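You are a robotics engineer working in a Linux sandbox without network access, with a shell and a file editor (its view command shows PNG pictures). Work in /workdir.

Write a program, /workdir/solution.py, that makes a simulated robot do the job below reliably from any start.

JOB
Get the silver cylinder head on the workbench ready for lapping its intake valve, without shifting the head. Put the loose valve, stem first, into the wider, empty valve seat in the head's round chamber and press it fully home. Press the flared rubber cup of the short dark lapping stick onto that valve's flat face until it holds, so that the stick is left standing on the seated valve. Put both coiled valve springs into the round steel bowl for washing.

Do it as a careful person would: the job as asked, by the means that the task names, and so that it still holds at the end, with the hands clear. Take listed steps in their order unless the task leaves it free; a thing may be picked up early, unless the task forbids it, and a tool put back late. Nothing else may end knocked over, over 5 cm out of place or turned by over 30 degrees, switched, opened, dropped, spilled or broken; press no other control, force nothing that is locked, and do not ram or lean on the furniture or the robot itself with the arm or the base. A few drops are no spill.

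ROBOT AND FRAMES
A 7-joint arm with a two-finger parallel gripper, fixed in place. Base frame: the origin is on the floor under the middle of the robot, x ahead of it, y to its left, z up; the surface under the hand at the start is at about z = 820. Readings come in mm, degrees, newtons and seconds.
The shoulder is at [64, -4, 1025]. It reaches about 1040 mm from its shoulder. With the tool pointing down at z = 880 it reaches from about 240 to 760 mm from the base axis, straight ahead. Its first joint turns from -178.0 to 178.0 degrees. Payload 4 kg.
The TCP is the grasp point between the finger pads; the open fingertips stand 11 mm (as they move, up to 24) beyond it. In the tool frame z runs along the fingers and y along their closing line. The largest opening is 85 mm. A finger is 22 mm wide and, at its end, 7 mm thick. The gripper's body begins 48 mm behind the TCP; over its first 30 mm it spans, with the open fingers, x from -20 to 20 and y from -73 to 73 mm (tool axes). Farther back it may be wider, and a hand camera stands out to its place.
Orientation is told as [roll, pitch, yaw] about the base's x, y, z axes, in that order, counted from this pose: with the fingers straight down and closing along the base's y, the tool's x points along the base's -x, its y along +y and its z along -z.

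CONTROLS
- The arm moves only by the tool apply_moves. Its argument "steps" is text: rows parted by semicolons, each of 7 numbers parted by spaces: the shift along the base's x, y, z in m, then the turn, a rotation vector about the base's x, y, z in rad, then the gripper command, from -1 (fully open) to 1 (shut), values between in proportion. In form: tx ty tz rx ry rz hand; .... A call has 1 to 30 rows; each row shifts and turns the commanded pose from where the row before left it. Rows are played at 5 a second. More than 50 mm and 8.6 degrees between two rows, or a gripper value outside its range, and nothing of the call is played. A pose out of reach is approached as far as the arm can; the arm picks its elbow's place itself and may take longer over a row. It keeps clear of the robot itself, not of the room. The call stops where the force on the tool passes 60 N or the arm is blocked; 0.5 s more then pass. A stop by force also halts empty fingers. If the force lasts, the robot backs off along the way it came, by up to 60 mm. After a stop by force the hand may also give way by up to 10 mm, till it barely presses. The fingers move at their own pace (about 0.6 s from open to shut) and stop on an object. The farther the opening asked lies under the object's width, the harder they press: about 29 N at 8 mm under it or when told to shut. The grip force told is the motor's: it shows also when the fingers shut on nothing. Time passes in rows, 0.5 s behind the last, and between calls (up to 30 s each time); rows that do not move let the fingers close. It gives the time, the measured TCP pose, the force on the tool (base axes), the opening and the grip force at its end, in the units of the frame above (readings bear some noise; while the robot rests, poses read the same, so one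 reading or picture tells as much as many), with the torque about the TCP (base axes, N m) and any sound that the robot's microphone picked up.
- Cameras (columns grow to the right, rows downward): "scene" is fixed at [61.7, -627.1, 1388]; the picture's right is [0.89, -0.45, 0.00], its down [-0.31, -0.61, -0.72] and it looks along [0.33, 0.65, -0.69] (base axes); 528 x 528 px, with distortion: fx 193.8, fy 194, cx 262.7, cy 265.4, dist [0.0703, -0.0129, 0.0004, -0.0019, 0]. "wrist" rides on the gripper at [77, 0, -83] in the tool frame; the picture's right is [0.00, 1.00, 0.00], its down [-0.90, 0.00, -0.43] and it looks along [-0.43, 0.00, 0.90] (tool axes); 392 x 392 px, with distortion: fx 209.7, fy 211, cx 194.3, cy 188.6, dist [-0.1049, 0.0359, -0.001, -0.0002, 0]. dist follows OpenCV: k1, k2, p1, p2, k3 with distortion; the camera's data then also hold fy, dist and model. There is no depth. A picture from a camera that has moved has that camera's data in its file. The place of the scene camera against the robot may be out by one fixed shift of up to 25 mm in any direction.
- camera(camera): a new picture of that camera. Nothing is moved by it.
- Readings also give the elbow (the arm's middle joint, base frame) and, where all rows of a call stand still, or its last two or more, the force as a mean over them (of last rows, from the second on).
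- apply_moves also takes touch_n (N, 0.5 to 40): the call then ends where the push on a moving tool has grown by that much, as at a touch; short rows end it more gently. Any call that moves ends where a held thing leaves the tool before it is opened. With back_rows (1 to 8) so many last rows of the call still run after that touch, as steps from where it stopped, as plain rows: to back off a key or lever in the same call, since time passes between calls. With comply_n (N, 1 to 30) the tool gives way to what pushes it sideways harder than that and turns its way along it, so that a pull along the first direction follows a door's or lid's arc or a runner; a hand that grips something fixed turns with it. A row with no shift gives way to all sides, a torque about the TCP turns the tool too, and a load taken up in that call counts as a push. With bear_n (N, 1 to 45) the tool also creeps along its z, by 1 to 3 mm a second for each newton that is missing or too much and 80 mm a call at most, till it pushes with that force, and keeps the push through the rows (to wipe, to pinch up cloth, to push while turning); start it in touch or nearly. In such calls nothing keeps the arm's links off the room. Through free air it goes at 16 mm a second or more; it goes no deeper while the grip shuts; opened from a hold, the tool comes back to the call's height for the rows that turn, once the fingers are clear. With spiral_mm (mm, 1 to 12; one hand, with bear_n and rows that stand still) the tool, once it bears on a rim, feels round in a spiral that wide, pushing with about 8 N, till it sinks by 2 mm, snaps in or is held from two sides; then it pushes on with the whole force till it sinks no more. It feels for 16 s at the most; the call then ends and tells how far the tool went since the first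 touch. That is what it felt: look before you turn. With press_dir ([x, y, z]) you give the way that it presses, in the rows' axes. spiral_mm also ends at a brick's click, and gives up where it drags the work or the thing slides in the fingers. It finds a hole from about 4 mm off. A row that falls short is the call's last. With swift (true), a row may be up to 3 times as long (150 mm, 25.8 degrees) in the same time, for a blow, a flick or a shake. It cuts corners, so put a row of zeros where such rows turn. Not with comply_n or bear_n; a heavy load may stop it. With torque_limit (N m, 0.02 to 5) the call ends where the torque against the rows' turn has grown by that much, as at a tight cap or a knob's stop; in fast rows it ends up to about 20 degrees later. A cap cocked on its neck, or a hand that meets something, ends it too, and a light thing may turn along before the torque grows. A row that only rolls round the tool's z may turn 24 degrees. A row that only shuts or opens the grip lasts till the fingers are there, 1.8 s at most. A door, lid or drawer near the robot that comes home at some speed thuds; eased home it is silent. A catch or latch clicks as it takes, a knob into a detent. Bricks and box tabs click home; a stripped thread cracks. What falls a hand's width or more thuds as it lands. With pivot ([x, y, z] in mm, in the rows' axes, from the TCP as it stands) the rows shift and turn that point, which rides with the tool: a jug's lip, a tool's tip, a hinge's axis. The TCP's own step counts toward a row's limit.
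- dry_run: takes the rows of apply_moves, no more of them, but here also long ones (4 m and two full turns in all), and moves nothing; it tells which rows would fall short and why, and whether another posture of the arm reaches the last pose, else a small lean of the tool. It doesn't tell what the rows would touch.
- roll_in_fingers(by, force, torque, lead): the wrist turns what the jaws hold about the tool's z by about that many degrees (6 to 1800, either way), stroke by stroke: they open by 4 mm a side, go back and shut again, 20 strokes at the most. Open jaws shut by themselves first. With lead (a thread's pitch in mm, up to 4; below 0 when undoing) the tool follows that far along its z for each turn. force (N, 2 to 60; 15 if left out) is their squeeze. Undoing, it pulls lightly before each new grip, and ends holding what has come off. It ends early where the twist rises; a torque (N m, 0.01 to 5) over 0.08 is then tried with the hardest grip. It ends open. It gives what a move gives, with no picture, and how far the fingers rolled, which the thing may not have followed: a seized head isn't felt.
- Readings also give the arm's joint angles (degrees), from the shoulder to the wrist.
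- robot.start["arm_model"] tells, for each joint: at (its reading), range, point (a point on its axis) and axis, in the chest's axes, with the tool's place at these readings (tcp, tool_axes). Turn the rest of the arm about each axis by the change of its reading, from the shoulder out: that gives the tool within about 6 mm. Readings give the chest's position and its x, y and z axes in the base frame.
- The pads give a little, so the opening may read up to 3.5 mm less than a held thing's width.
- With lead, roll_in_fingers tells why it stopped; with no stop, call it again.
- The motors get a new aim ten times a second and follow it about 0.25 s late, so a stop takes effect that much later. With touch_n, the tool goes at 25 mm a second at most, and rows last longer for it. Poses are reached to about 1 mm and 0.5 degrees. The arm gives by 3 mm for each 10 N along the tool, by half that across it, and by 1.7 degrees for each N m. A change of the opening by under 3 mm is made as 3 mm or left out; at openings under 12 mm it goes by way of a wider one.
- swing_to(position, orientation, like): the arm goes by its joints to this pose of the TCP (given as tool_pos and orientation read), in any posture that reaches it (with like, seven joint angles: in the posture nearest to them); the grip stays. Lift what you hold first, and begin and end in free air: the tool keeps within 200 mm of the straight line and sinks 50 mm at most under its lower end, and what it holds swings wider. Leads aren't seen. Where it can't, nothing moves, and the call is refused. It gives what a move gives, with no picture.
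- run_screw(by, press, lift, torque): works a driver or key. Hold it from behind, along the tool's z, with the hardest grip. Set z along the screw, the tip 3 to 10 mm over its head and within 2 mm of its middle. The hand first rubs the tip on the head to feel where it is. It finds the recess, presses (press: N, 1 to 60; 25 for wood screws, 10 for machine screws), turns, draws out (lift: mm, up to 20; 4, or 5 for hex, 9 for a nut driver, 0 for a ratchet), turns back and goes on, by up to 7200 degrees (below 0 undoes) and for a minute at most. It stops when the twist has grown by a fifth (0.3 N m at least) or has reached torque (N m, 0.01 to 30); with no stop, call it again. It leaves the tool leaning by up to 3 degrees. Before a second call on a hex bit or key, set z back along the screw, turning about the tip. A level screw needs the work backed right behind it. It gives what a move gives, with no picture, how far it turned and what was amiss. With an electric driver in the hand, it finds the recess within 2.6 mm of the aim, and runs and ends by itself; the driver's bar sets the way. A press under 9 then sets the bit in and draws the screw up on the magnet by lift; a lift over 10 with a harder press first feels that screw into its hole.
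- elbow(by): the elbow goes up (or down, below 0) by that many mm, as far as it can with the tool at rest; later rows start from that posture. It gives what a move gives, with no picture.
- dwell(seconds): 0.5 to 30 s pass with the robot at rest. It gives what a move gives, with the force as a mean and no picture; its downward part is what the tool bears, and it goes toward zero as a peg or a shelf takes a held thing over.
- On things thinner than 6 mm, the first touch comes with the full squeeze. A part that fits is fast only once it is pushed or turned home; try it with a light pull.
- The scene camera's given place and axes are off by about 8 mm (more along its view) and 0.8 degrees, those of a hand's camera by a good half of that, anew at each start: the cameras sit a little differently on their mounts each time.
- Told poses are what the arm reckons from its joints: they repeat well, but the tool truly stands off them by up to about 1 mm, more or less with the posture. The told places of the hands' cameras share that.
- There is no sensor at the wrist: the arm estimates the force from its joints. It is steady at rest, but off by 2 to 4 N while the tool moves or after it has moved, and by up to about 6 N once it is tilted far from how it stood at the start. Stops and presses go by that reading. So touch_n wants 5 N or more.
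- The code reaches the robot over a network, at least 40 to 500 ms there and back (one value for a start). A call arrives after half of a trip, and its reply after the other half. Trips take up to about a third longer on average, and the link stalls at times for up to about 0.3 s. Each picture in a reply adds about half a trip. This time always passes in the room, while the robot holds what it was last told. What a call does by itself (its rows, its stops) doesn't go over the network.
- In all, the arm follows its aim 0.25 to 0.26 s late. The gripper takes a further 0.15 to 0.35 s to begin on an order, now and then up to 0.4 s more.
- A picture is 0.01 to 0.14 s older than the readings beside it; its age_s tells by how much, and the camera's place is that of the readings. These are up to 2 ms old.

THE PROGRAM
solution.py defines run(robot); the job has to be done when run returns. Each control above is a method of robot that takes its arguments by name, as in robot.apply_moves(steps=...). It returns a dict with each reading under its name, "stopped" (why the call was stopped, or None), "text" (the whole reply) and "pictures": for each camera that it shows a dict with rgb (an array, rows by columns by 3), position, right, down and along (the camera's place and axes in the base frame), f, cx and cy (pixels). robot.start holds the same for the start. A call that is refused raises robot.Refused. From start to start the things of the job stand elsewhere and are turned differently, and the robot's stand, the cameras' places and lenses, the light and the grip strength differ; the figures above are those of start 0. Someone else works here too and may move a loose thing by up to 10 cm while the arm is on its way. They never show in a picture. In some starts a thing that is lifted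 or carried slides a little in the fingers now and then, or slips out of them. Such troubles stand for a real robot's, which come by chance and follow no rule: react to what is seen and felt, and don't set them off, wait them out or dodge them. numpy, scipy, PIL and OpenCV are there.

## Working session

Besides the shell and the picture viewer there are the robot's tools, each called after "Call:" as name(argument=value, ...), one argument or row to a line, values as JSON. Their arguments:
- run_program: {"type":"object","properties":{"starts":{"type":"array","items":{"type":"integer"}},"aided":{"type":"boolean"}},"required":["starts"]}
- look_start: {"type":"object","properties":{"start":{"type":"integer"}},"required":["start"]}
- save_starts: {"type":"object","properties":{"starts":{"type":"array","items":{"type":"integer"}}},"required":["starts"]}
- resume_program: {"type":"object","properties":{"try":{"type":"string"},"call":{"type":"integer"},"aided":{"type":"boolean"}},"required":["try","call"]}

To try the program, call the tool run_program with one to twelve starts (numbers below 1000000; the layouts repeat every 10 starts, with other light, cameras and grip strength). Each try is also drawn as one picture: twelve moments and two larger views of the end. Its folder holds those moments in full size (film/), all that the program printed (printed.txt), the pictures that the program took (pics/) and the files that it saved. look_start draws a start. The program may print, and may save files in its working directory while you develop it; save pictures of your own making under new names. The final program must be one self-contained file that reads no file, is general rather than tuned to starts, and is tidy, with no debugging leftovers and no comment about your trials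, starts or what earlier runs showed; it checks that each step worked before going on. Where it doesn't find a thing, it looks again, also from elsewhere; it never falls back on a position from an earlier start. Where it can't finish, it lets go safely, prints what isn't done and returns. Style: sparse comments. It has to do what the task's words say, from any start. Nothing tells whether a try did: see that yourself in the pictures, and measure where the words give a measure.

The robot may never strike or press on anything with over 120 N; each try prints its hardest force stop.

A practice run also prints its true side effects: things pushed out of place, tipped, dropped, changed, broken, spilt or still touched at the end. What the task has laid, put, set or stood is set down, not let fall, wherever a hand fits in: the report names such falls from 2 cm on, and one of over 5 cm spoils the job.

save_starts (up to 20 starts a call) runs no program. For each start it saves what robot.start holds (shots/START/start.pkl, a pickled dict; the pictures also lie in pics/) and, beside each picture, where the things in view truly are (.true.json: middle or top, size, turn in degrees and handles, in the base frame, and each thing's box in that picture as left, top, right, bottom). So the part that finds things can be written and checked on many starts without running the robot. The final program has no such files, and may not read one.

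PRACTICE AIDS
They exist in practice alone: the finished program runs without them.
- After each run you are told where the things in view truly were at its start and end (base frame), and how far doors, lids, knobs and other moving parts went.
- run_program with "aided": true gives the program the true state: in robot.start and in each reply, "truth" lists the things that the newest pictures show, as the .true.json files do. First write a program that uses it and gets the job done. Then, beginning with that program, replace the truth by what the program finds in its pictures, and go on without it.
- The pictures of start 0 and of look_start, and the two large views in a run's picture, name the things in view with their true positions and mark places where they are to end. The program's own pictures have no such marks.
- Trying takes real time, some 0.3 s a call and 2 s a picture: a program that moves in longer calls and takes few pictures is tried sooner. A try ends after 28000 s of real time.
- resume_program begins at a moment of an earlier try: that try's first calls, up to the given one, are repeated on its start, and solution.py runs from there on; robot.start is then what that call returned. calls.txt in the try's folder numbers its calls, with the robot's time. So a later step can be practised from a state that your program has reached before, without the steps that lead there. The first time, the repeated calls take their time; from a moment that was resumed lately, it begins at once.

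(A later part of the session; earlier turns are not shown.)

View /workdir/tmp/a.png

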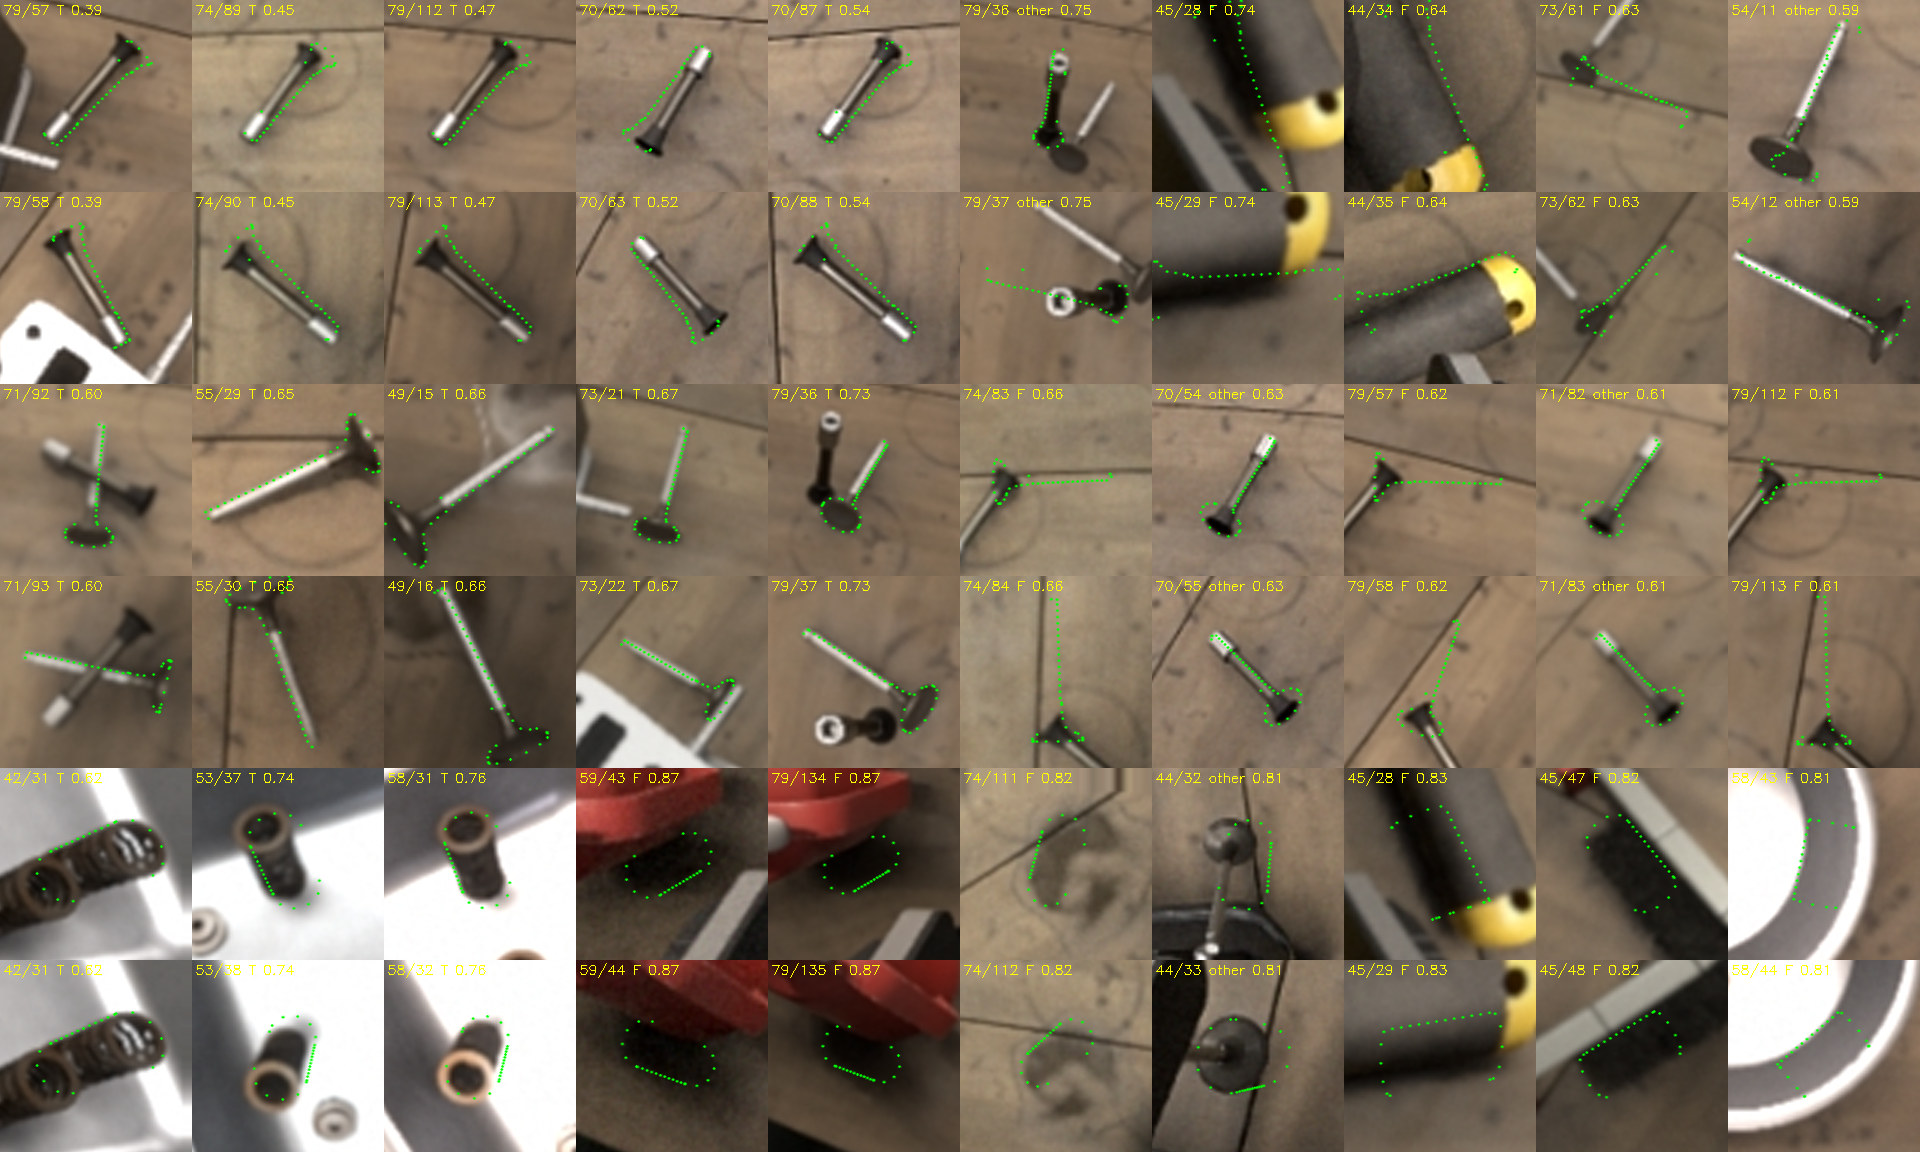

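```bash
cd /workdir; wc -l dev/p*.py; cat dev/p1_geometry.py; cat dev/build.sh
```

```text
  269 dev/p1_geometry.py
  263 dev/p2_vision.py
  175 dev/p3_motion.py
  561 dev/p4_job.py
 1268 total
"""Seats the intake valve, sticks the lapping stick onto it and puts both valve springs into the bowl.

Lengths are in mm and angles in degrees, in the robot's base frame unless said otherwise.
"""
import copy
import functools
import itertools
from collections import namedtuple

import cv2
import numpy as np
from scipy import fft, ndimage, optimize
from scipy.spatial.transform import Rotation as Rot

X, Y, Z = np.eye(3)
DOWN = np.diag([-1.0, 1.0, -1.0])
SHOULDER = np.array([64.0, -4.0, 1025.0])
BENCH_Z = 820.0
LOW, HIGH = 60.0, 205.0  # travelling heights over the bench: among the parts, and over cans and bottles
STILL = np.zeros(6)


class Stuck(Exception):
    """A step cannot be done."""


class Dropped(Exception):
    """The held part has left the fingers."""

    def __init__(self, kind):
        super().__init__(f"the {kind} slipped out of the fingers")
        self.kind = kind


# ---------------------------------------------------------------- geometry

def unit(v):
    v = np.asarray(v, float)
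    return v / np.maximum(np.linalg.norm(v, axis=-1, keepdims=True), 1e-9)


def apart(a, b):
    """Distance in plan."""
    return float(np.hypot(a[0] - b[0], a[1] - b[1]))


def wrap(angle):
    return (angle + 180) % 360 - 180


def turn(axis, angle):
    return cv2.Rodrigues(unit(axis) * np.radians(angle))[0]


def heading(yaw, pitch=0.0):
    a, b = np.broadcast_arrays(np.radians(yaw), np.radians(pitch))
    return np.stack([np.cos(a) * np.cos(b), np.sin(a) * np.cos(b), np.sin(b)], -1)


def bearing(v):
    return float(np.degrees(np.arctan2(v[1], v[0])))


def tool_axes(yaw, lean=0.0):
    """Fingers down and turned by yaw; a lean below 0 swings the fingertips toward the camera's side."""
    return turn(Z, yaw) @ turn(Y, -lean) @ DOWN


def yaw_of(R):
    return bearing(R[:, 1]) - 90


def easy_yaw(p):
    """The yaw that leaves the wrist in the middle of its range, with the camera on the far side."""
    return bearing(p - SHOULDER) + 180


def within_reach(p, R):
    """The pose itself, or else drawn toward the robot till the wrist gets there."""
    wrist = p - 305 * R[:, 2] - SHOULDER
    excess = np.hypot(*wrist[:2]) - np.sqrt(max(725 ** 2 - wrist[2] ** 2, 0))
    return p - max(excess, 0) * unit(wrist * [1, 1, 0]), R


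def transit(p0, R0, p1, R1):
    """Poses from one pose to another, turning the way that does not wind up the wrist."""
    y0, y1 = yaw_of(R0), yaw_of(R1)
    swing = wrap(y1 - easy_yaw(p1)) - wrap(y0 - easy_yaw(p0)) + wrap(easy_yaw(p1) - easy_yaw(p0))
    start = turn(Z, -y0) @ R0
    tilt = Rot.from_matrix(turn(Z, -y1) @ R1 @ start.T).as_rotvec()
    count = int(min(24, max(apart(p0, p1) / 30, abs(swing) / 14, np.degrees(np.linalg.norm(tilt)) / 14))) + 2
    return [(p0 + t * (p1 - p0), turn(Z, y0 + t * swing) @ cv2.Rodrigues(t * tilt)[0] @ start)
            for t in np.linspace(0, 1, count)]


def corners(x, y, z):
    return np.array(list(itertools.product(x, y, z)), float)


def to_base(pose, q):
    """Points of a level frame at pose = (x, y, z, yaw), in the base frame."""
    return pose[:3] + np.asarray(q, float) @ turn(Z, pose[3]).T


def to_local(pose, P):
    return (P - pose[:3]) @ turn(Z, pose[3])


def box_distance(q, low, high):
    d = np.maximum(np.subtract(low, q), q - high)
    return np.linalg.norm(np.maximum(d, 0), axis=-1) + np.minimum(d.max(-1), 0)


def line_distance(q, a, b):
    q, ab = q - a, np.subtract(b, a)
    return np.linalg.norm(q - np.clip(q @ ab / (ab @ ab), 0, 1)[..., None] * ab, axis=-1)


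# ---------------------------------------------------------------- shapes

def ring(x, y, r, sign, step=2.0):
    """Edge points (x, y, nx, ny, sign) on a circle; sign 1 is brighter outside, -1 inside, 0 either."""
    n = heading(np.linspace(0, 360, max(12, int(2 * np.pi * r / step)), endpoint=False) + 0.1)[:, :2]
    return np.c_[(x, y) + r * n, n, np.full(len(n), sign)]


def side(a, b, sign, step=2.0):
    """Edge points on a line; outside is to the right of the way from a to b."""
    a, b = np.array(a, float), np.array(b, float)
    p = np.linspace(a, b, max(2, int(np.linalg.norm(b - a) / step)))
    d = unit(b - a)
    return np.c_[p, np.tile([d[1], -d[0], sign], (len(p), 1))]


def rounded_box(a, b, r, sign):
    arcs = ring(0, 0, r, sign, 3.0)
    arcs[:, :2] += np.sign(arcs[:, :2]) * [a - r, b - r]
    return np.vstack([arcs] + [side((k * a, k * (r - b)), (k * a, k * (b - r)), sign, 3.0) for k in (1, -1)]
                     + [side((k * (a - r), k * b), (k * (r - a), k * b), sign, 3.0) for k in (1, -1)])


class Body:
    """A turned part. Its profile lists (distance from the top end, radius, edge sign from there on)."""

    def __init__(self, profile, face=None):
        self.s, self.r, signs = np.array(profile, float).T
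        self.length, self.face = self.s[-1], face
        points = np.c_[self.s, self.r]
        normals = np.r_[[[-1, 0]], unit(np.diff(points, axis=0))[:, ::-1] * [-1, 1], [[1, 0]]]
        sides, rims = [], []
        for i, (p, before, n) in enumerate(zip(points, normals, normals[1:])):
            if before[0] * n[1] - before[1] * n[0] < -0.3:
                angles = np.linspace(0, 2 * np.pi, int(max(12, 4 * p[1])), endpoint=False) + 0.05
                rims += [(*p, *unit(before + n), signs[i], a) for a in angles]
            if n[1] > 0.2:
                count = int(max(1, np.linalg.norm(points[i + 1] - p) / 1.5))
                sides += [(*(p + (points[i + 1] - p) * (k + 0.5) / count), *n, signs[i], hand)
                          for k in range(count) for hand in (-1, 1)]
        self.sides, self.rims = np.array(sides), np.array(rims)
        self.stations = np.linspace(0, self.length, 12)

    def radius(self, s):
        return np.interp(s, self.s, self.r)

    def points(self, top, axis):
        across = np.linalg.svd(axis[None])[2][1:]
        around = heading(np.arange(0, 360, 45))[:, :2] @ across
        return np.vstack([top + s * axis + self.radius(s) * around for s in self.stations])

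    def distance(self, top, axis, P):
        along = (P - top) @ axis
        out = np.linalg.norm(P - top - along[:, None] * axis, axis=1)
        return np.hypot(along[:, None] - self.stations, np.maximum(out[:, None] - self.radius(self.stations), 0)).min(1)

    def outline(self, top, axis, view):
        """Pixels, normals and edge signs of the outline; the sign is nan where it is hidden."""
        eye = view.pose()[0]
        level = (eye - top) @ axis
        away = top + level * axis - eye
        s, r, ns, nr, sign, _ = np.r_[self.sides, self.rims].T
        k = len(self.sides)
        sin = (-ns[:k] * (s[:k] - level) / nr[:k] - r[:k]) / max(np.linalg.norm(away), 1e-3)
        keep = np.r_[np.abs(sin) < 0.95, np.ones(len(self.rims), bool)]
        sin = np.clip(sin, -1, 1)
        cos = np.r_[self.sides[:, 5] * np.sqrt(1 - sin ** 2), np.cos(self.rims[:, 5])]
        out = np.outer(cos, np.cross(axis, unit(away))) + np.outer(np.r_[sin, np.sin(self.rims[:, 5])], unit(away))
        P = top + s[:, None] * axis + r[:, None] * out
        ray = unit(P - eye)
        N = ns[:, None] * axis + nr[:, None] * out
        across = unit(np.cross(np.cross(axis, out[k:]), ray[k:]))
        N[k:] = across * np.sign((across * N[k:]).sum(1))[:, None]
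        t = np.r_[-np.geomspace(0.6, 70, 20), np.geomspace(0.6, 70, 20)]
        q = (P + 0.2 * N - top)[:, None] + t[:, None] * ray[:, None]
        along = q @ axis
        keep &= ((q * q).sum(2) - along ** 2 >= np.interp(along, self.s, self.r, 0, 0) ** 2 - 1e-6).all(1)
        if self.face is not None and level < -5:
            rim = s == self.s[0]
            N[rim] *= np.sign((N * out).sum(1))[rim, None]
            keep, sign = keep | rim, np.where(rim, self.face, sign)
        uv = view.project(P)
        return uv, unit(view.project(P + 0.3 * N) - uv), np.where(keep, sign, np.nan)

    def footprint(self):
        """The outline from above when it lies along x, centred."""
        s, r, ns, nr, sign, hand = self.sides.T
        ends = [side((0, self.r[0] - 1), (0, 1 - self.r[0]), sign[0], 1.5),
                side((self.length, 1 - self.r[-1]), (self.length, self.r[-1] - 1), sign[-1], 1.5)]
        return np.vstack([np.c_[s, r * hand, ns, nr * hand, sign]] + ends) - [self.length / 2, 0, 0, 0, 0]


# The head's frame lies on its top face, with x toward the chain slot.
HEAD = np.vstack([ring(29.28, -32.58, 4.18, 1), ring(-29.52, -32.66, 4.16, 1), ring(31.19, 27.22, 4.16, 1),
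                  ring(-32.62, 27.13, 4.57, 1), ring(74.11, -39.49, 2.75, 1), ring(-3.71, 0.28, 26.98, 1),
                  side((62.69, -38), (62.56, 42), 1), side((47.57, 42), (47.7, -38), 1),
                  side((51.5, -41.96), (59, -41.96), 1), side((59, 46.66), (51.5, 46.66), 1),
                  side((74.17, -14), (70.73, 48), -1), side((62, 56.48), (44, 56.48), -1),
                  side((81.88, -46), (83.13, -32), -1)])
HEAD_HEIGHT = 90.0
HEAD_BOXES = [((-64, -57, -90), (86, 60, 0)), ((-31, 60, -62), (29, 85, -19)), ((-19, -62, -46), (18, -50, -9)),
              ((-29, -91, -32), (-20, -50, -23)), ((19, -91, -32), (28, -50, -23))]
GUIDE = np.array([-0.58, -13.13, -32.0])
SEAT = np.array([-0.58, -13.13, -8.5])
EXHAUST = np.array([-0.5, 13.0, -8.5])
BARE_PATCH = np.array([36.0, -3.0, 0.0])

BOWL_RIM, BOWL_FLOOR, BOWL_HEIGHT = ring(0, 0, 72.5, -1, 3.0), ring(0, 0, 55.5, -1, 3.0), 59.0
TRAY, TRAY_HEIGHT = np.r_[rounded_box(119.8, 79.8, 31, -1), rounded_box(109.5, 69.5, 21, 1)], 44.0

TULIP = [(0, 12.4, 1), (1.2, 12.4, 1), (3.2, 10.3, 1), (4.2, 7.5, 1), (5.5, 5, 1), (7.5, 3.6, 1), (10, 3, 1), (13, 2.5, 1)]
STEM = [(61.8, 2.5, 1), (63, 2, 1), (64.2, 2, 1), (65.2, 2.5, 1), (67.1, 2.5, 1), (67.8, 1.9, 1)]
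SOCKET = [(1.2, 5.8, 1), (15.3, 5.8, 1), (15.4, 3.7, 1)]
CUP = [(54.9, 3.7, 1), (55, 4.7, 1), (62.5, 5.9, 1), (64, 7.2, 1), (65.2, 8.9, 1), (66, 8.9, 1)]
SPRING = Body([(0, 10, 1), (36, 10, 1)])
HELD_BODIES = {"valve": Body(TULIP + STEM, face=0), "stick": Body(SOCKET + CUP, face=0), "spring": SPRING}
WIDTHS = {"valve": 25.0, "stick": 12.0, "spring": 20.5}

# How a part can rest: its looks then, the height of its top end, its pitch, and where along it to grip.
Rest = namedtuple("Rest", "kind body rise pitch grip")
RESTS = [Rest("valve", Body(TULIP + [(18.4, 2.5, 1), (18.5, 1.9, -1), (68, 1.8, -1)]), 12.4, -8.4, 0.7),
         Rest("valve", Body([(0, 2.4, 0)] + [(68 - s, r, 1) for s, r, _ in TULIP[::-1]], face=-1), 68, -90, None),
         Rest("stick", Body(SOCKET + CUP, face=-1), 66, -90, 10),
         Rest("stick", Body([(0, 4.5, -1), (15.3, 4.5, -1), (15.4, 3.9, 1)] + CUP), 5.8, 2.7, 8.3),
         Rest("spring", SPRING, 36, -90, 10),
         Rest("spring", SPRING, 10.3, 0, 18)]


def fingertip(gap):
    return float(np.interp(gap, [0, 25, 45, 65, 85], [23.8, 23.6, 21.7, 17.8, 11.3]))


def finger_parts(gap):
    """Convex parts of both fingers, in the tool frame."""
    g, t = gap / 2, fingertip(gap)
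    base = corners((-15, 15), (g, g + 25), (t - 59, t - 40))
    parts = [np.r_[corners((-11, 11), (g, g + 7.5), (t,)), corners((-11, 11), (g, g + 13), (t - 40,))], base,
             np.r_[base, corners((-19, 19), (8, 60 + gap / 6.5), (-95, -65))]]
    return parts + [p * [1, -1, 1] for p in parts]


@functools.lru_cache(None)
def hand_points(gap):
    """Points all over the hand, its camera and the wrist, in the tool frame."""
    wrist = np.vstack([44 * heading(np.arange(0, 360, 45)) + z * Z for z in (-100, -350)])
    parts = finger_parts(gap) + [wrist, corners((30, 98), (-18, 18), (-117, -85)),
                                 corners((-53, -30), (-18, 18), (-115, -82)), corners((0, 75), (-45, 45), (-180, -145))]
    points = np.vstack(parts + [np.linspace(a, b, 2 + int(np.linalg.norm(a - b) / 5))
                                for part in parts for a, b in itertools.combinations(part, 2)])
    cell = np.select([points[:, 2:] > -18, points[:, 2:] > -125], [4.0, 11.0], 30.0)
    return points[np.unique(np.c_[np.round(points / cell), cell], axis=0, return_index=True)[1]]
#!/bin/sh
cd /workdir; cat dev/p1_geometry.py dev/p2_vision.py dev/p3_motion.py dev/p4_job.py "$@" > solution.py; python3 -c "import ast;ast.parse(open('solution.py').read())"; python3 -m pyflakes solution.py 2>/dev/null | head; wc -l solution.py
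```

```bash
cd /workdir; cat dev/p2_vision.py
```

```text
# ---------------------------------------------------------------- vision

class View:
    """A picture of the hand camera at the tool pose p, R."""

    def __init__(self, pic, p, R, gap, camera):
        self.p, self.R, self.camera = p, R, camera
        self.f = np.array([pic["f"], pic.get("fy", pic["f"])])
        self.c = np.array([pic["cx"], pic["cy"]])
        self.dist = np.array(pic.get("dist", np.zeros(5)), float)
        self.rgb = cv2.GaussianBlur(np.asarray(pic["rgb"], np.float32), (0, 0), 0.6)
        self.set_gray(self.rgb.mean(2))
        self.open = np.ones_like(self.gray)
        for part in finger_parts(gap) + [corners((-20, 20), (-38, 38), (-95, -57))]:
            self.hide(p + part @ R.T)

    def set_gray(self, gray):
        self.gray, self.tone = gray, np.log(gray + 10)

    def steel(self):
        """A copy in which bare steel is light and wood is dark."""
        view, rgb = copy.copy(self), cv2.GaussianBlur(self.rgb, (0, 0), 0.7) + 10
        view.set_gray(100 * (rgb[..., 2] / rgb[..., 0]) ** 2 * (rgb.mean(2) / 100) ** 0.3)
        return view

    def hide(self, points):
        hull = cv2.convexHull(np.round(self.project(points)).astype(np.int32))
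        self.open = cv2.polylines(cv2.fillConvexPoly(self.open.copy(), hull, 0), [hull], True, 0, 3)

    def pose(self):
        place, axes = self.camera.mount()
        return self.p + self.R @ place, self.R @ axes

    def project(self, P):
        eye, axes = self.pose()
        q = (P - eye) @ axes
        n = q[..., :2] / np.maximum(q[..., 2:], 5.0)
        k1, k2, p1, p2, k3 = self.dist
        x, y = np.clip(n[..., 0], -1.3, 1.3), np.clip(n[..., 1], -1.3, 1.3)
        r = np.minimum(x * x + y * y, 2.2)
        skew = np.stack([2 * p1 * x * y + p2 * (r + 2 * x * x), p1 * (r + 2 * y * y) + 2 * p2 * x * y], -1)
        return (n * (1 + r * (k1 + r * (k2 + r * k3)))[..., None] + skew) * self.f + self.c

    def middle(self, z):
        """Where the middle of the picture's open part lies at height z."""
        eye, axes = self.pose()
        ray = axes @ [0, -0.1, 1]
        return eye + ray * (z - eye[2]) / min(ray[2], -0.2)

    def scale(self, P):
        return self.f[0] / np.linalg.norm(P - self.pose()[0])

    def read(self, image, uv, outside="nearest"):
        return ndimage.map_coordinates(image, [uv[..., 1], uv[..., 0]], order=1, mode=outside)

    def shows(self, uv):
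        return self.read(self.open, uv, "constant") > 0.99

    def tint(self, uv):
        """The colour at these pixels, without its brightness."""
        colour = np.log(np.stack([self.read(self.rgb[..., k], uv) for k in range(3)], -1) + 10)
        return colour - colour.mean(-1, keepdims=True)

    def edges(self, uv, normal, sign, reach):
        """For each outline point: how far along its normal the nearest edge lies, and how clear it is."""
        t = np.arange(-reach - 1, reach + 1.01, 0.5)
        g = self.read(self.gray, uv[:, None] + t[:, None] * normal[:, None])
        slope, t, rows = g[:, 2:] - g[:, :-2], t[1:-1], np.arange(len(uv))
        slope = np.where(sign[:, None] == 0, np.abs(slope), slope * sign[:, None])
        i = 1 + np.argmax((slope * np.exp(-0.5 * (t / reach) ** 2))[:, 1:-1], 1)
        for _ in range(2):
            i = np.clip(i + np.argmax([slope[rows, i + k] for k in (-1, 0, 1)], 0) - 1, 1, len(t) - 2)
        a, b, c = (slope[rows, i + k] for k in (-1, 0, 1))
        offset = t[i] + 0.25 * np.clip((a - c) / np.minimum(a - 2 * b + c, -1e-6), -2, 2)
        return offset, np.clip(6 * b / (g[rows, i + 1] + 25) - 0.2, 0, 1) * (b >= np.maximum(a, c))


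class Camera:
    """The hand camera's mount: as given at the start, plus a fitted shift and turn."""

    def __init__(self, pic, p, R):
        axes = np.array([pic["right"], pic["down"], pic["along"]], float).T
        self.place, self.axes = R.T @ (pic["position"] - p), Rot.from_matrix(R.T @ axes).as_matrix()
        self.fix = np.zeros(6)

    def mount(self):
        return self.place + self.axes @ self.fix[:3], self.axes @ cv2.Rodrigues(np.radians(self.fix[3:]))[0]


def fit_edges(outline, x, sigma, views, reaches):
    """Adjusts x till outline(x, view) lies on the pictures' edges; also gives the share of it that does."""
    x = np.array(x, float)
    start, sigma = x.copy(), np.array(sigma, float)
    for reach in reaches:
        H, g = np.diag(sigma ** -2.0), (start - x) / sigma ** 2
        found = visible = 0.0
        for view in views:
            uv, normal, sign = outline(x, view)
            offset, clear = view.edges(uv, normal, np.nan_to_num(sign), reach)
            seen = view.shows(uv) & view.shows(uv + offset[:, None] * normal) & ~np.isnan(sign)
            if seen.any():
                J = np.stack([((outline(x + d, view)[0] - uv) * normal).sum(1) / 0.02 for d in 0.02 * np.eye(len(x))], 1)
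                w = seen * clear / (1 + (offset / (0.3 * reach)) ** 2) ** 2
                H += J.T @ (J * w[:, None])
                g += J.T @ (w * offset)
                found += (seen * clear * np.exp(-offset ** 2)).sum()
                visible += seen.sum()
        x += np.linalg.solve(H, g)
    return x, found / max(visible, 40)


def contrast(view, uv, normal, sign, scale):
    """How well light and dark match an outline and how plain its surroundings are; None if it is hidden."""
    uv, normal, sign = (a[np.abs(sign) == 1] for a in (uv, normal, sign))
    weight = 1 / (np.linalg.norm(uv[:, None] - uv, axis=2) < 1.5).sum(1)
    step = normal * max(1.3, 1.2 * scale)
    seen = view.shows(uv + step) & view.shows(uv - step)
    if weight @ seen <= 0.6 * weight.sum():
        return None
    good = np.tanh(sign * (view.read(view.tone, uv + step) - view.read(view.tone, uv - step)) / 0.25)
    parts = [np.average(good[m], weights=weight[m]) for m in (seen & (sign > 0), seen & (sign < 0)) if m.any()]
    around = view.read(view.tone, uv + 3 * step)[seen]
    plain = np.average(np.exp(-((around - np.median(around)) / 0.4) ** 2), weights=weight[seen])
    return float(0.5 * (np.mean(parts) + min(parts))), float(plain)


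def flat_outline(shape, pose, view):
    """Pixels, normals and edge signs of a level shape at pose = (x, y, z, yaw)."""
    axes = turn(Z, pose[3])[:, :2]
    P = pose[:3] + shape[:, :2] @ axes.T
    uv = view.project(P)
    along = unit(view.project(P + (shape[:, [3, 2]] * [-0.5, 0.5]) @ axes.T) - uv)
    return uv, along[:, ::-1] * [-1, 1], shape[:, 4]


def fit_flat(shape, pose, sigma, views, reaches=(4, 3, 2, 2)):
    return fit_edges(lambda x, view: flat_outline(shape, x, view), pose, sigma, views, reaches)


def find_flat(shape, z, view, yaws, cell, count, near=None):
    """The best few (score, pose) of a level shape at height z, by matching the directions of its edges."""
    mid, size = (view.middle(z), 480) if near is None else (near, 240)
    steps = (np.arange(size) - size // 2) * cell
    grid = np.stack(np.broadcast_arrays(mid[0] + steps[None], mid[1] + steps[:, None], z), -1)
    uv = view.project(grid)
    gy, gx = np.gradient(cv2.GaussianBlur(view.read(view.tone, uv), (0, 0), 0.9))
    spectrum = fft.fft2(((gx + 1j * gy) / (np.hypot(gx, gy) + 0.04) * view.shows(uv)).astype(np.complex64))
    best, angle = np.zeros((size, size), np.float32), np.zeros((size, size))
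    for yaw in yaws:
        spin = np.exp(1j * np.radians(yaw))
        p = np.round((shape[:, 0] + 1j * shape[:, 1]) * spin / cell)
        kernel = np.zeros((size, size), np.complex64)
        np.add.at(kernel, (p.imag.astype(int), p.real.astype(int)), (shape[:, 2] + 1j * shape[:, 3]) * spin * shape[:, 4])
        score = fft.ifft2(spectrum * np.conj(fft.fft2(kernel))).real / len(shape)
        angle[score > best] = yaw
        best = np.maximum(best, score)
    i, j = np.nonzero((best == cv2.dilate(best, np.ones((11, 11)))) & (best > 0.1))
    return [(float(best[i[k], j[k]]), np.r_[grid[i[k], j[k]], angle[i[k], j[k]]])
            for k in np.argsort(-best[i, j])[:count]]


def head_in(view, z, yaws, near=None):
    """The head's pose in one picture, and the share of its outline that matches."""
    fits = [fit_flat(HEAD, pose, (10, 10, 15, 5), [view]) for _, pose in find_flat(HEAD, z, view, yaws, 2.0, 2, near)]
    return max(fits, key=lambda fit: fit[1], default=(None, 0))


class Part:
    """A small part at rest on a floor; x holds the place of its middle and the bearing of its axis."""

    def __init__(self, rest, x, floor):
        self.rest, self.x, self.floor = rest, np.array(x, float), floor
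        self.kind, self.body, self.standing = rest.kind, rest.body, rest.pitch == -90
        self.score = 0.0

    def pose(self, x=None):
        x = self.x if x is None else x
        axis = heading(x[2], self.rest.pitch)
        return np.r_[x[:2] - axis[:2] * self.body.length / 2, self.floor + self.rest.rise], axis

    def at(self, s):
        top, axis = self.pose()
        return top + s * axis

    @property
    def middle(self):
        return self.at(self.body.length / 2)

    def points(self):
        return self.body.points(*self.pose())

    def rate(self, views):
        """Scores it in the views that show it; a single view counts for less."""
        marks = [contrast(v, *self.body.outline(*self.pose(), v), v.scale(self.middle)) for v in views]
        marks = [match * (0.4 + 0.6 * plain) for match, plain in filter(None, marks)]
        self.score = sum(marks) / (len(marks) + 0.3 * (len(marks) < min(2, len(views))) + 1e-9)
        return self.score

    def fit(self, views, reaches=(3, 2, 2)):
        self.x = fit_edges(lambda x, v: self.body.outline(*self.pose(x), v), self.x, (4, 4, 8), views, reaches)[0]
        return self.rate(views)


def rough_poses(rest, view, floor, near):
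    body = rest.body
    if rest.pitch == -90:
        ends = [(ring(0, 0, body.r[0], body.face or 1, 1.5), rest.rise), (ring(0, 0, body.r[-1], 1, 1.5), 1)]
        return [pose for shape, z in ends for _, pose in find_flat(shape, floor + z, view, [0], 1.5, 12, near)]
    z = floor + rest.rise + np.sin(np.radians(rest.pitch)) * body.length / 2
    return [pose for _, pose in find_flat(body.footprint(), z, view, range(0, 360, 5), 1.5, 8, near)]


class Held:
    """A part in the fingers; x holds its top end in the tool frame, its pivot about y and its skew."""

    def __init__(self, part, p, R):
        axis = R.T @ part.pose()[1]
        top = R.T @ (part.at(part.rest.grip) - p) * [1, 0, 1] - part.rest.grip * axis
        self.part, self.body = part, HELD_BODIES[part.kind]
        self.x = np.r_[top, bearing(axis[[2, 0]]), np.degrees(np.arcsin(np.clip(axis[1], -1, 1)))]
        self.grip_pivot, self.grip_tilt = self.x[3], turn(Z, -yaw_of(R)) @ R

    def pose(self, x=None):
        x = self.x if x is None else x
        return x[:3], heading(x[3], x[4])[[1, 2, 0]]

    @property
    def end(self):
        top, axis = self.pose()
        return top + self.body.length * axis

    def points(self):
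        return self.body.points(*self.pose())

    def upright(self, yaw):
        """Tool axes that point the part straight down."""
        return turn(Z, yaw) @ turn(X, -self.x[4]) @ turn(Y, -self.x[3]) @ DOWN

    def measure(self, views):
        """Fits the pose to pictures with different backgrounds, of which the brightest is kept."""
        view = copy.copy(views[0])
        view.set_gray(np.max([v.gray for v in views], 0))

        def outline(x, view):
            top, axis = self.pose(x)
            uv, normal, sign = self.body.outline(view.p + view.R @ top, view.R @ axis, view)
            return uv - x[5] * normal, normal, sign  # glare makes dark things look thinner

        trials = []
        for pivot in (0, -5, 5, -10, 10, -16, 16, -24, 24):
            start = np.r_[self.x + [0, 0, 0, pivot, 0], 0.3]
            x, share = fit_edges(outline, start, (2, 0.7, 2, 5, 3, 0.3), [view], (6, 4, 3, 2, 2))
            uv, normal, sign = outline(x, view)
            end = view.project(view.p + view.R @ (x[:3] + self.body.length * self.pose(x)[1]))
            near_end = np.linalg.norm(uv - end, axis=1) < 2 * self.body.r[-1] + 3
            match, plain = contrast(view, uv, normal, np.where(near_end, sign, np.nan), 1.5) or (0, 0)
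            trials.append((share + 0.5 * match * plain - 0.002 * abs(x[3] - self.x[3]), x[:5]))
        score, x = max(trials, key=lambda t: t[0])
        if score > 0.5:
            self.x = x
        return score > 0.5
```

```bash
cd /workdir; cat dev/p3_motion.py
```

```text
# ---------------------------------------------------------------- motion

class Bench:
    """What is known of the things that the hand has to keep clear of."""

    def __init__(self, scene_camera):
        self.z, self.scene_camera = BENCH_Z, np.array(scene_camera, float)
        self.head = self.bowl = self.tray = None
        self.parts = []

    def note(self, kind, parts, around, radius):
        """Replaces what was known of such parts around a place."""
        self.parts = [p for p in self.parts if p.kind != kind or apart(p.middle, around) > radius] + parts

    def in_bowl(self, place):
        return self.bowl is not None and apart(place, self.bowl) < 62

    def outside_tray(self, P):
        return box_distance(to_local(self.tray, P)[..., :2], (-89, -49), (89, 49)) - 31

    def floor_at(self, place):
        in_tray = self.tray is not None and self.outside_tray(np.r_[place[:2], self.z]) < -10
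        return self.z + (4 if self.in_bowl(place) else 2 if in_tray else 0)

    def clearance(self, P, but=None):
        """The least distance of the points from all that stands on the bench."""
        gaps = [np.linalg.norm(P - self.scene_camera, axis=1) - 120]
        if self.head is not None:
            gaps += [box_distance(to_local(self.head, P), *box) for box in HEAD_BOXES]
        if self.bowl is not None:
            out = np.linalg.norm(P[:, :2] - self.bowl[:2], axis=1)
            gaps.append(line_distance(np.c_[out, P[:, 2] - self.z], (59, 4), (69, BOWL_HEIGHT - 3)) - 4)
        if self.tray is not None:
            gaps.append(line_distance(np.c_[self.outside_tray(P), P[:, 2] - self.z], (-17, 2), (-5, TRAY_HEIGHT - 3)) - 4)
        gaps += [part.body.distance(*part.pose(), P) for part in self.parts if part is not but]
        return float(min(gap.min() for gap in gaps))


class Arm:
    """Moves the hand, keeps its readings and notices when a held part is lost."""

    def __init__(self, robot, bench):
        self.robot, self.bench, self.held, self.opening = robot, bench, None, 85.0
        self.take(robot.start)
        self.camera = Camera(robot.start["pictures"]["wrist"], self.p, self.R)

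    def take(self, reply):
        self.p = np.array(reply["tool_pos"], float)
        self.R = Rot.from_euler("xyz", reply["orientation"], degrees=True).as_matrix() @ DOWN
        self.gap, self.stopped, self.text = reply["finger_gap"], reply["stopped"], reply["text"]
        if self.held and (self.gap < 2.5 or "left the tool" in self.text):
            kind, self.held = self.held.part.kind, None
            raise Dropped(kind)

    def rows(self, path, step, angle=8.0):
        rows, p0, R0 = [], self.p, self.R
        for p, R in path:
            w = Rot.from_matrix(R @ R0.T).as_rotvec()
            n = int(max(np.linalg.norm(p - p0) / step, np.degrees(np.linalg.norm(w)) / angle)) + 1
            rows += [np.r_[(p - p0) / 1000, w] / n] * n
            p0, R0 = p, R
        return rows

    def steps(self, rows):
        return ";".join(" ".join(f"{v:.6f}" for v in (*row, 1 - self.opening / 42.5)) for row in rows)

    def play(self, rows, **options):
        for i in range(0, len(rows), 30):
            self.take(self.robot.apply_moves(steps=self.steps(rows[i:i + 30]), **options))
            if self.stopped:
                break

    def follow(self, path, step=45.0):
        self.play(self.rows(path, min(step, 30) if self.held else step) + [STILL] * 2)
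        if self.stopped or np.linalg.norm(self.p - path[-1][0]) > 25:
            raise Stuck("the arm did not get where it was sent")

    def shift(self, by, step=20.0):
        self.follow([(self.p + by, self.R)], step)

    def settle(self, p, R, tolerance=0.4):
        for _ in range(3):
            self.follow([(p, R)], 15)
            if np.linalg.norm(self.p - p) < tolerance:
                break

    def feel(self, p, R, force, step):
        """Moves toward p till the hand touches something; tells whether it did."""
        self.play(self.rows([(p, R)], step), touch_n=force)
        return bool(self.stopped)

    def sink(self, depth):
        """Goes down in short steps, gentler than a stop by force; tells whether it got all the way."""
        aim, count = self.p[2], int(np.ceil(depth / 2.1))
        for _ in range(count):
            aim -= depth / count
            self.play([np.r_[0, 0, -depth / count / 1000, 0, 0, 0], STILL])
            if self.stopped or self.p[2] > aim + 1.1:
                return False
        return True

    def press(self, force):
        self.play([STILL] * 6, bear_n=force, press_dir=[0, 0, -1])

    def grip(self, opening):
        self.held, self.opening = None, opening
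        self.play([STILL] * 4)

    def swing(self, p, R):
        """Goes to a pose high over the bench, with the elbow up and the wrist unwound."""
        angles = Rot.from_matrix(R @ DOWN.T).as_euler("xyz", degrees=True)
        like = [bearing(p - SHOULDER), 30, 0, 80, 0, 70, 0]
        self.take(self.robot.swing_to(position=p.tolist(), orientation=angles.tolist(), like=like))

    def points(self, p, R, opening=None):
        """Points of the hand and of what it holds, at a pose."""
        if opening is None and self.held:
            return p + np.r_[hand_points(round(self.gap)), self.held.points()] @ R.T
        return p + hand_points(round(self.opening if opening is None else opening)) @ R.T

    def route(self, p, R):
        """The lowest way to a pose that stays well over everything."""
        least = self.bench.z + (LOW if self.held or apart(p, self.p) < 130 else HIGH)
        for height in least + np.arange(0, 300, 20):
            path = transit(np.r_[self.p[:2], max(self.p[2], height)], self.R, np.r_[p[:2], max(p[2], height)], R)
            path = [within_reach(*pose) for pose in path]
            swept = (self.points(*pose) for pose in path)
            if all(P[:, 2].min() > least and self.bench.clearance(P) > 16 for P in swept):
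                return path + [(p, R)]
        return None

    def plan(self, options):
        """The route to the first option that the arm can follow, and that option: a list of poses."""
        near = (o for o in options if all(apart(within_reach(p, R)[0], p) < 4 for p, R in o))
        for poses in itertools.islice(near, 20):
            path = self.route(*poses[0])
            if path:
                reply = self.robot.dry_run(steps=self.steps(self.rows(path + poses[1:], 1000, 180)))
                if "would fall short" not in reply["text"]:
                    return path, poses
        return None, None

    def travel(self, options):
        """Goes to the first pose of the first possible option and returns that option."""
        path, poses = self.plan(options)
        if path is None:
            raise Stuck("no clear way there")
        self.follow(path)
        return poses

    def view(self):
        return View(self.robot.camera(camera="wrist")["pictures"]["wrist"], self.p, self.R, self.gap, self.camera)

    def aim(self, target, height, spin, lean):
        """The pose at a height over the bench from which the camera sees the target, above the fingers in its picture."""
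        R, (place, axes) = tool_axes(easy_yaw(target) + spin, lean), self.camera.mount()
        ray, beside = R @ axes @ [0, -0.35 if self.held else -0.1, 1], target - R @ place
        return beside + ray * (self.bench.z + height - beside[2]) / ray[2], R

    def look(self, target, stands, count):
        """Pictures of a place from the first few possible stands: (height, spin, lean)."""
        views = []
        if not self.held:
            self.opening = 85.0
        for stand in stands:
            pose = self.aim(target, *stand)
            path = self.bench.clearance(self.points(*pose)) > 16 and self.plan([[pose]])[0]
            if path:
                self.follow(path)
                views.append(self.view())
                if len(views) == count:
                    break
        return views
```

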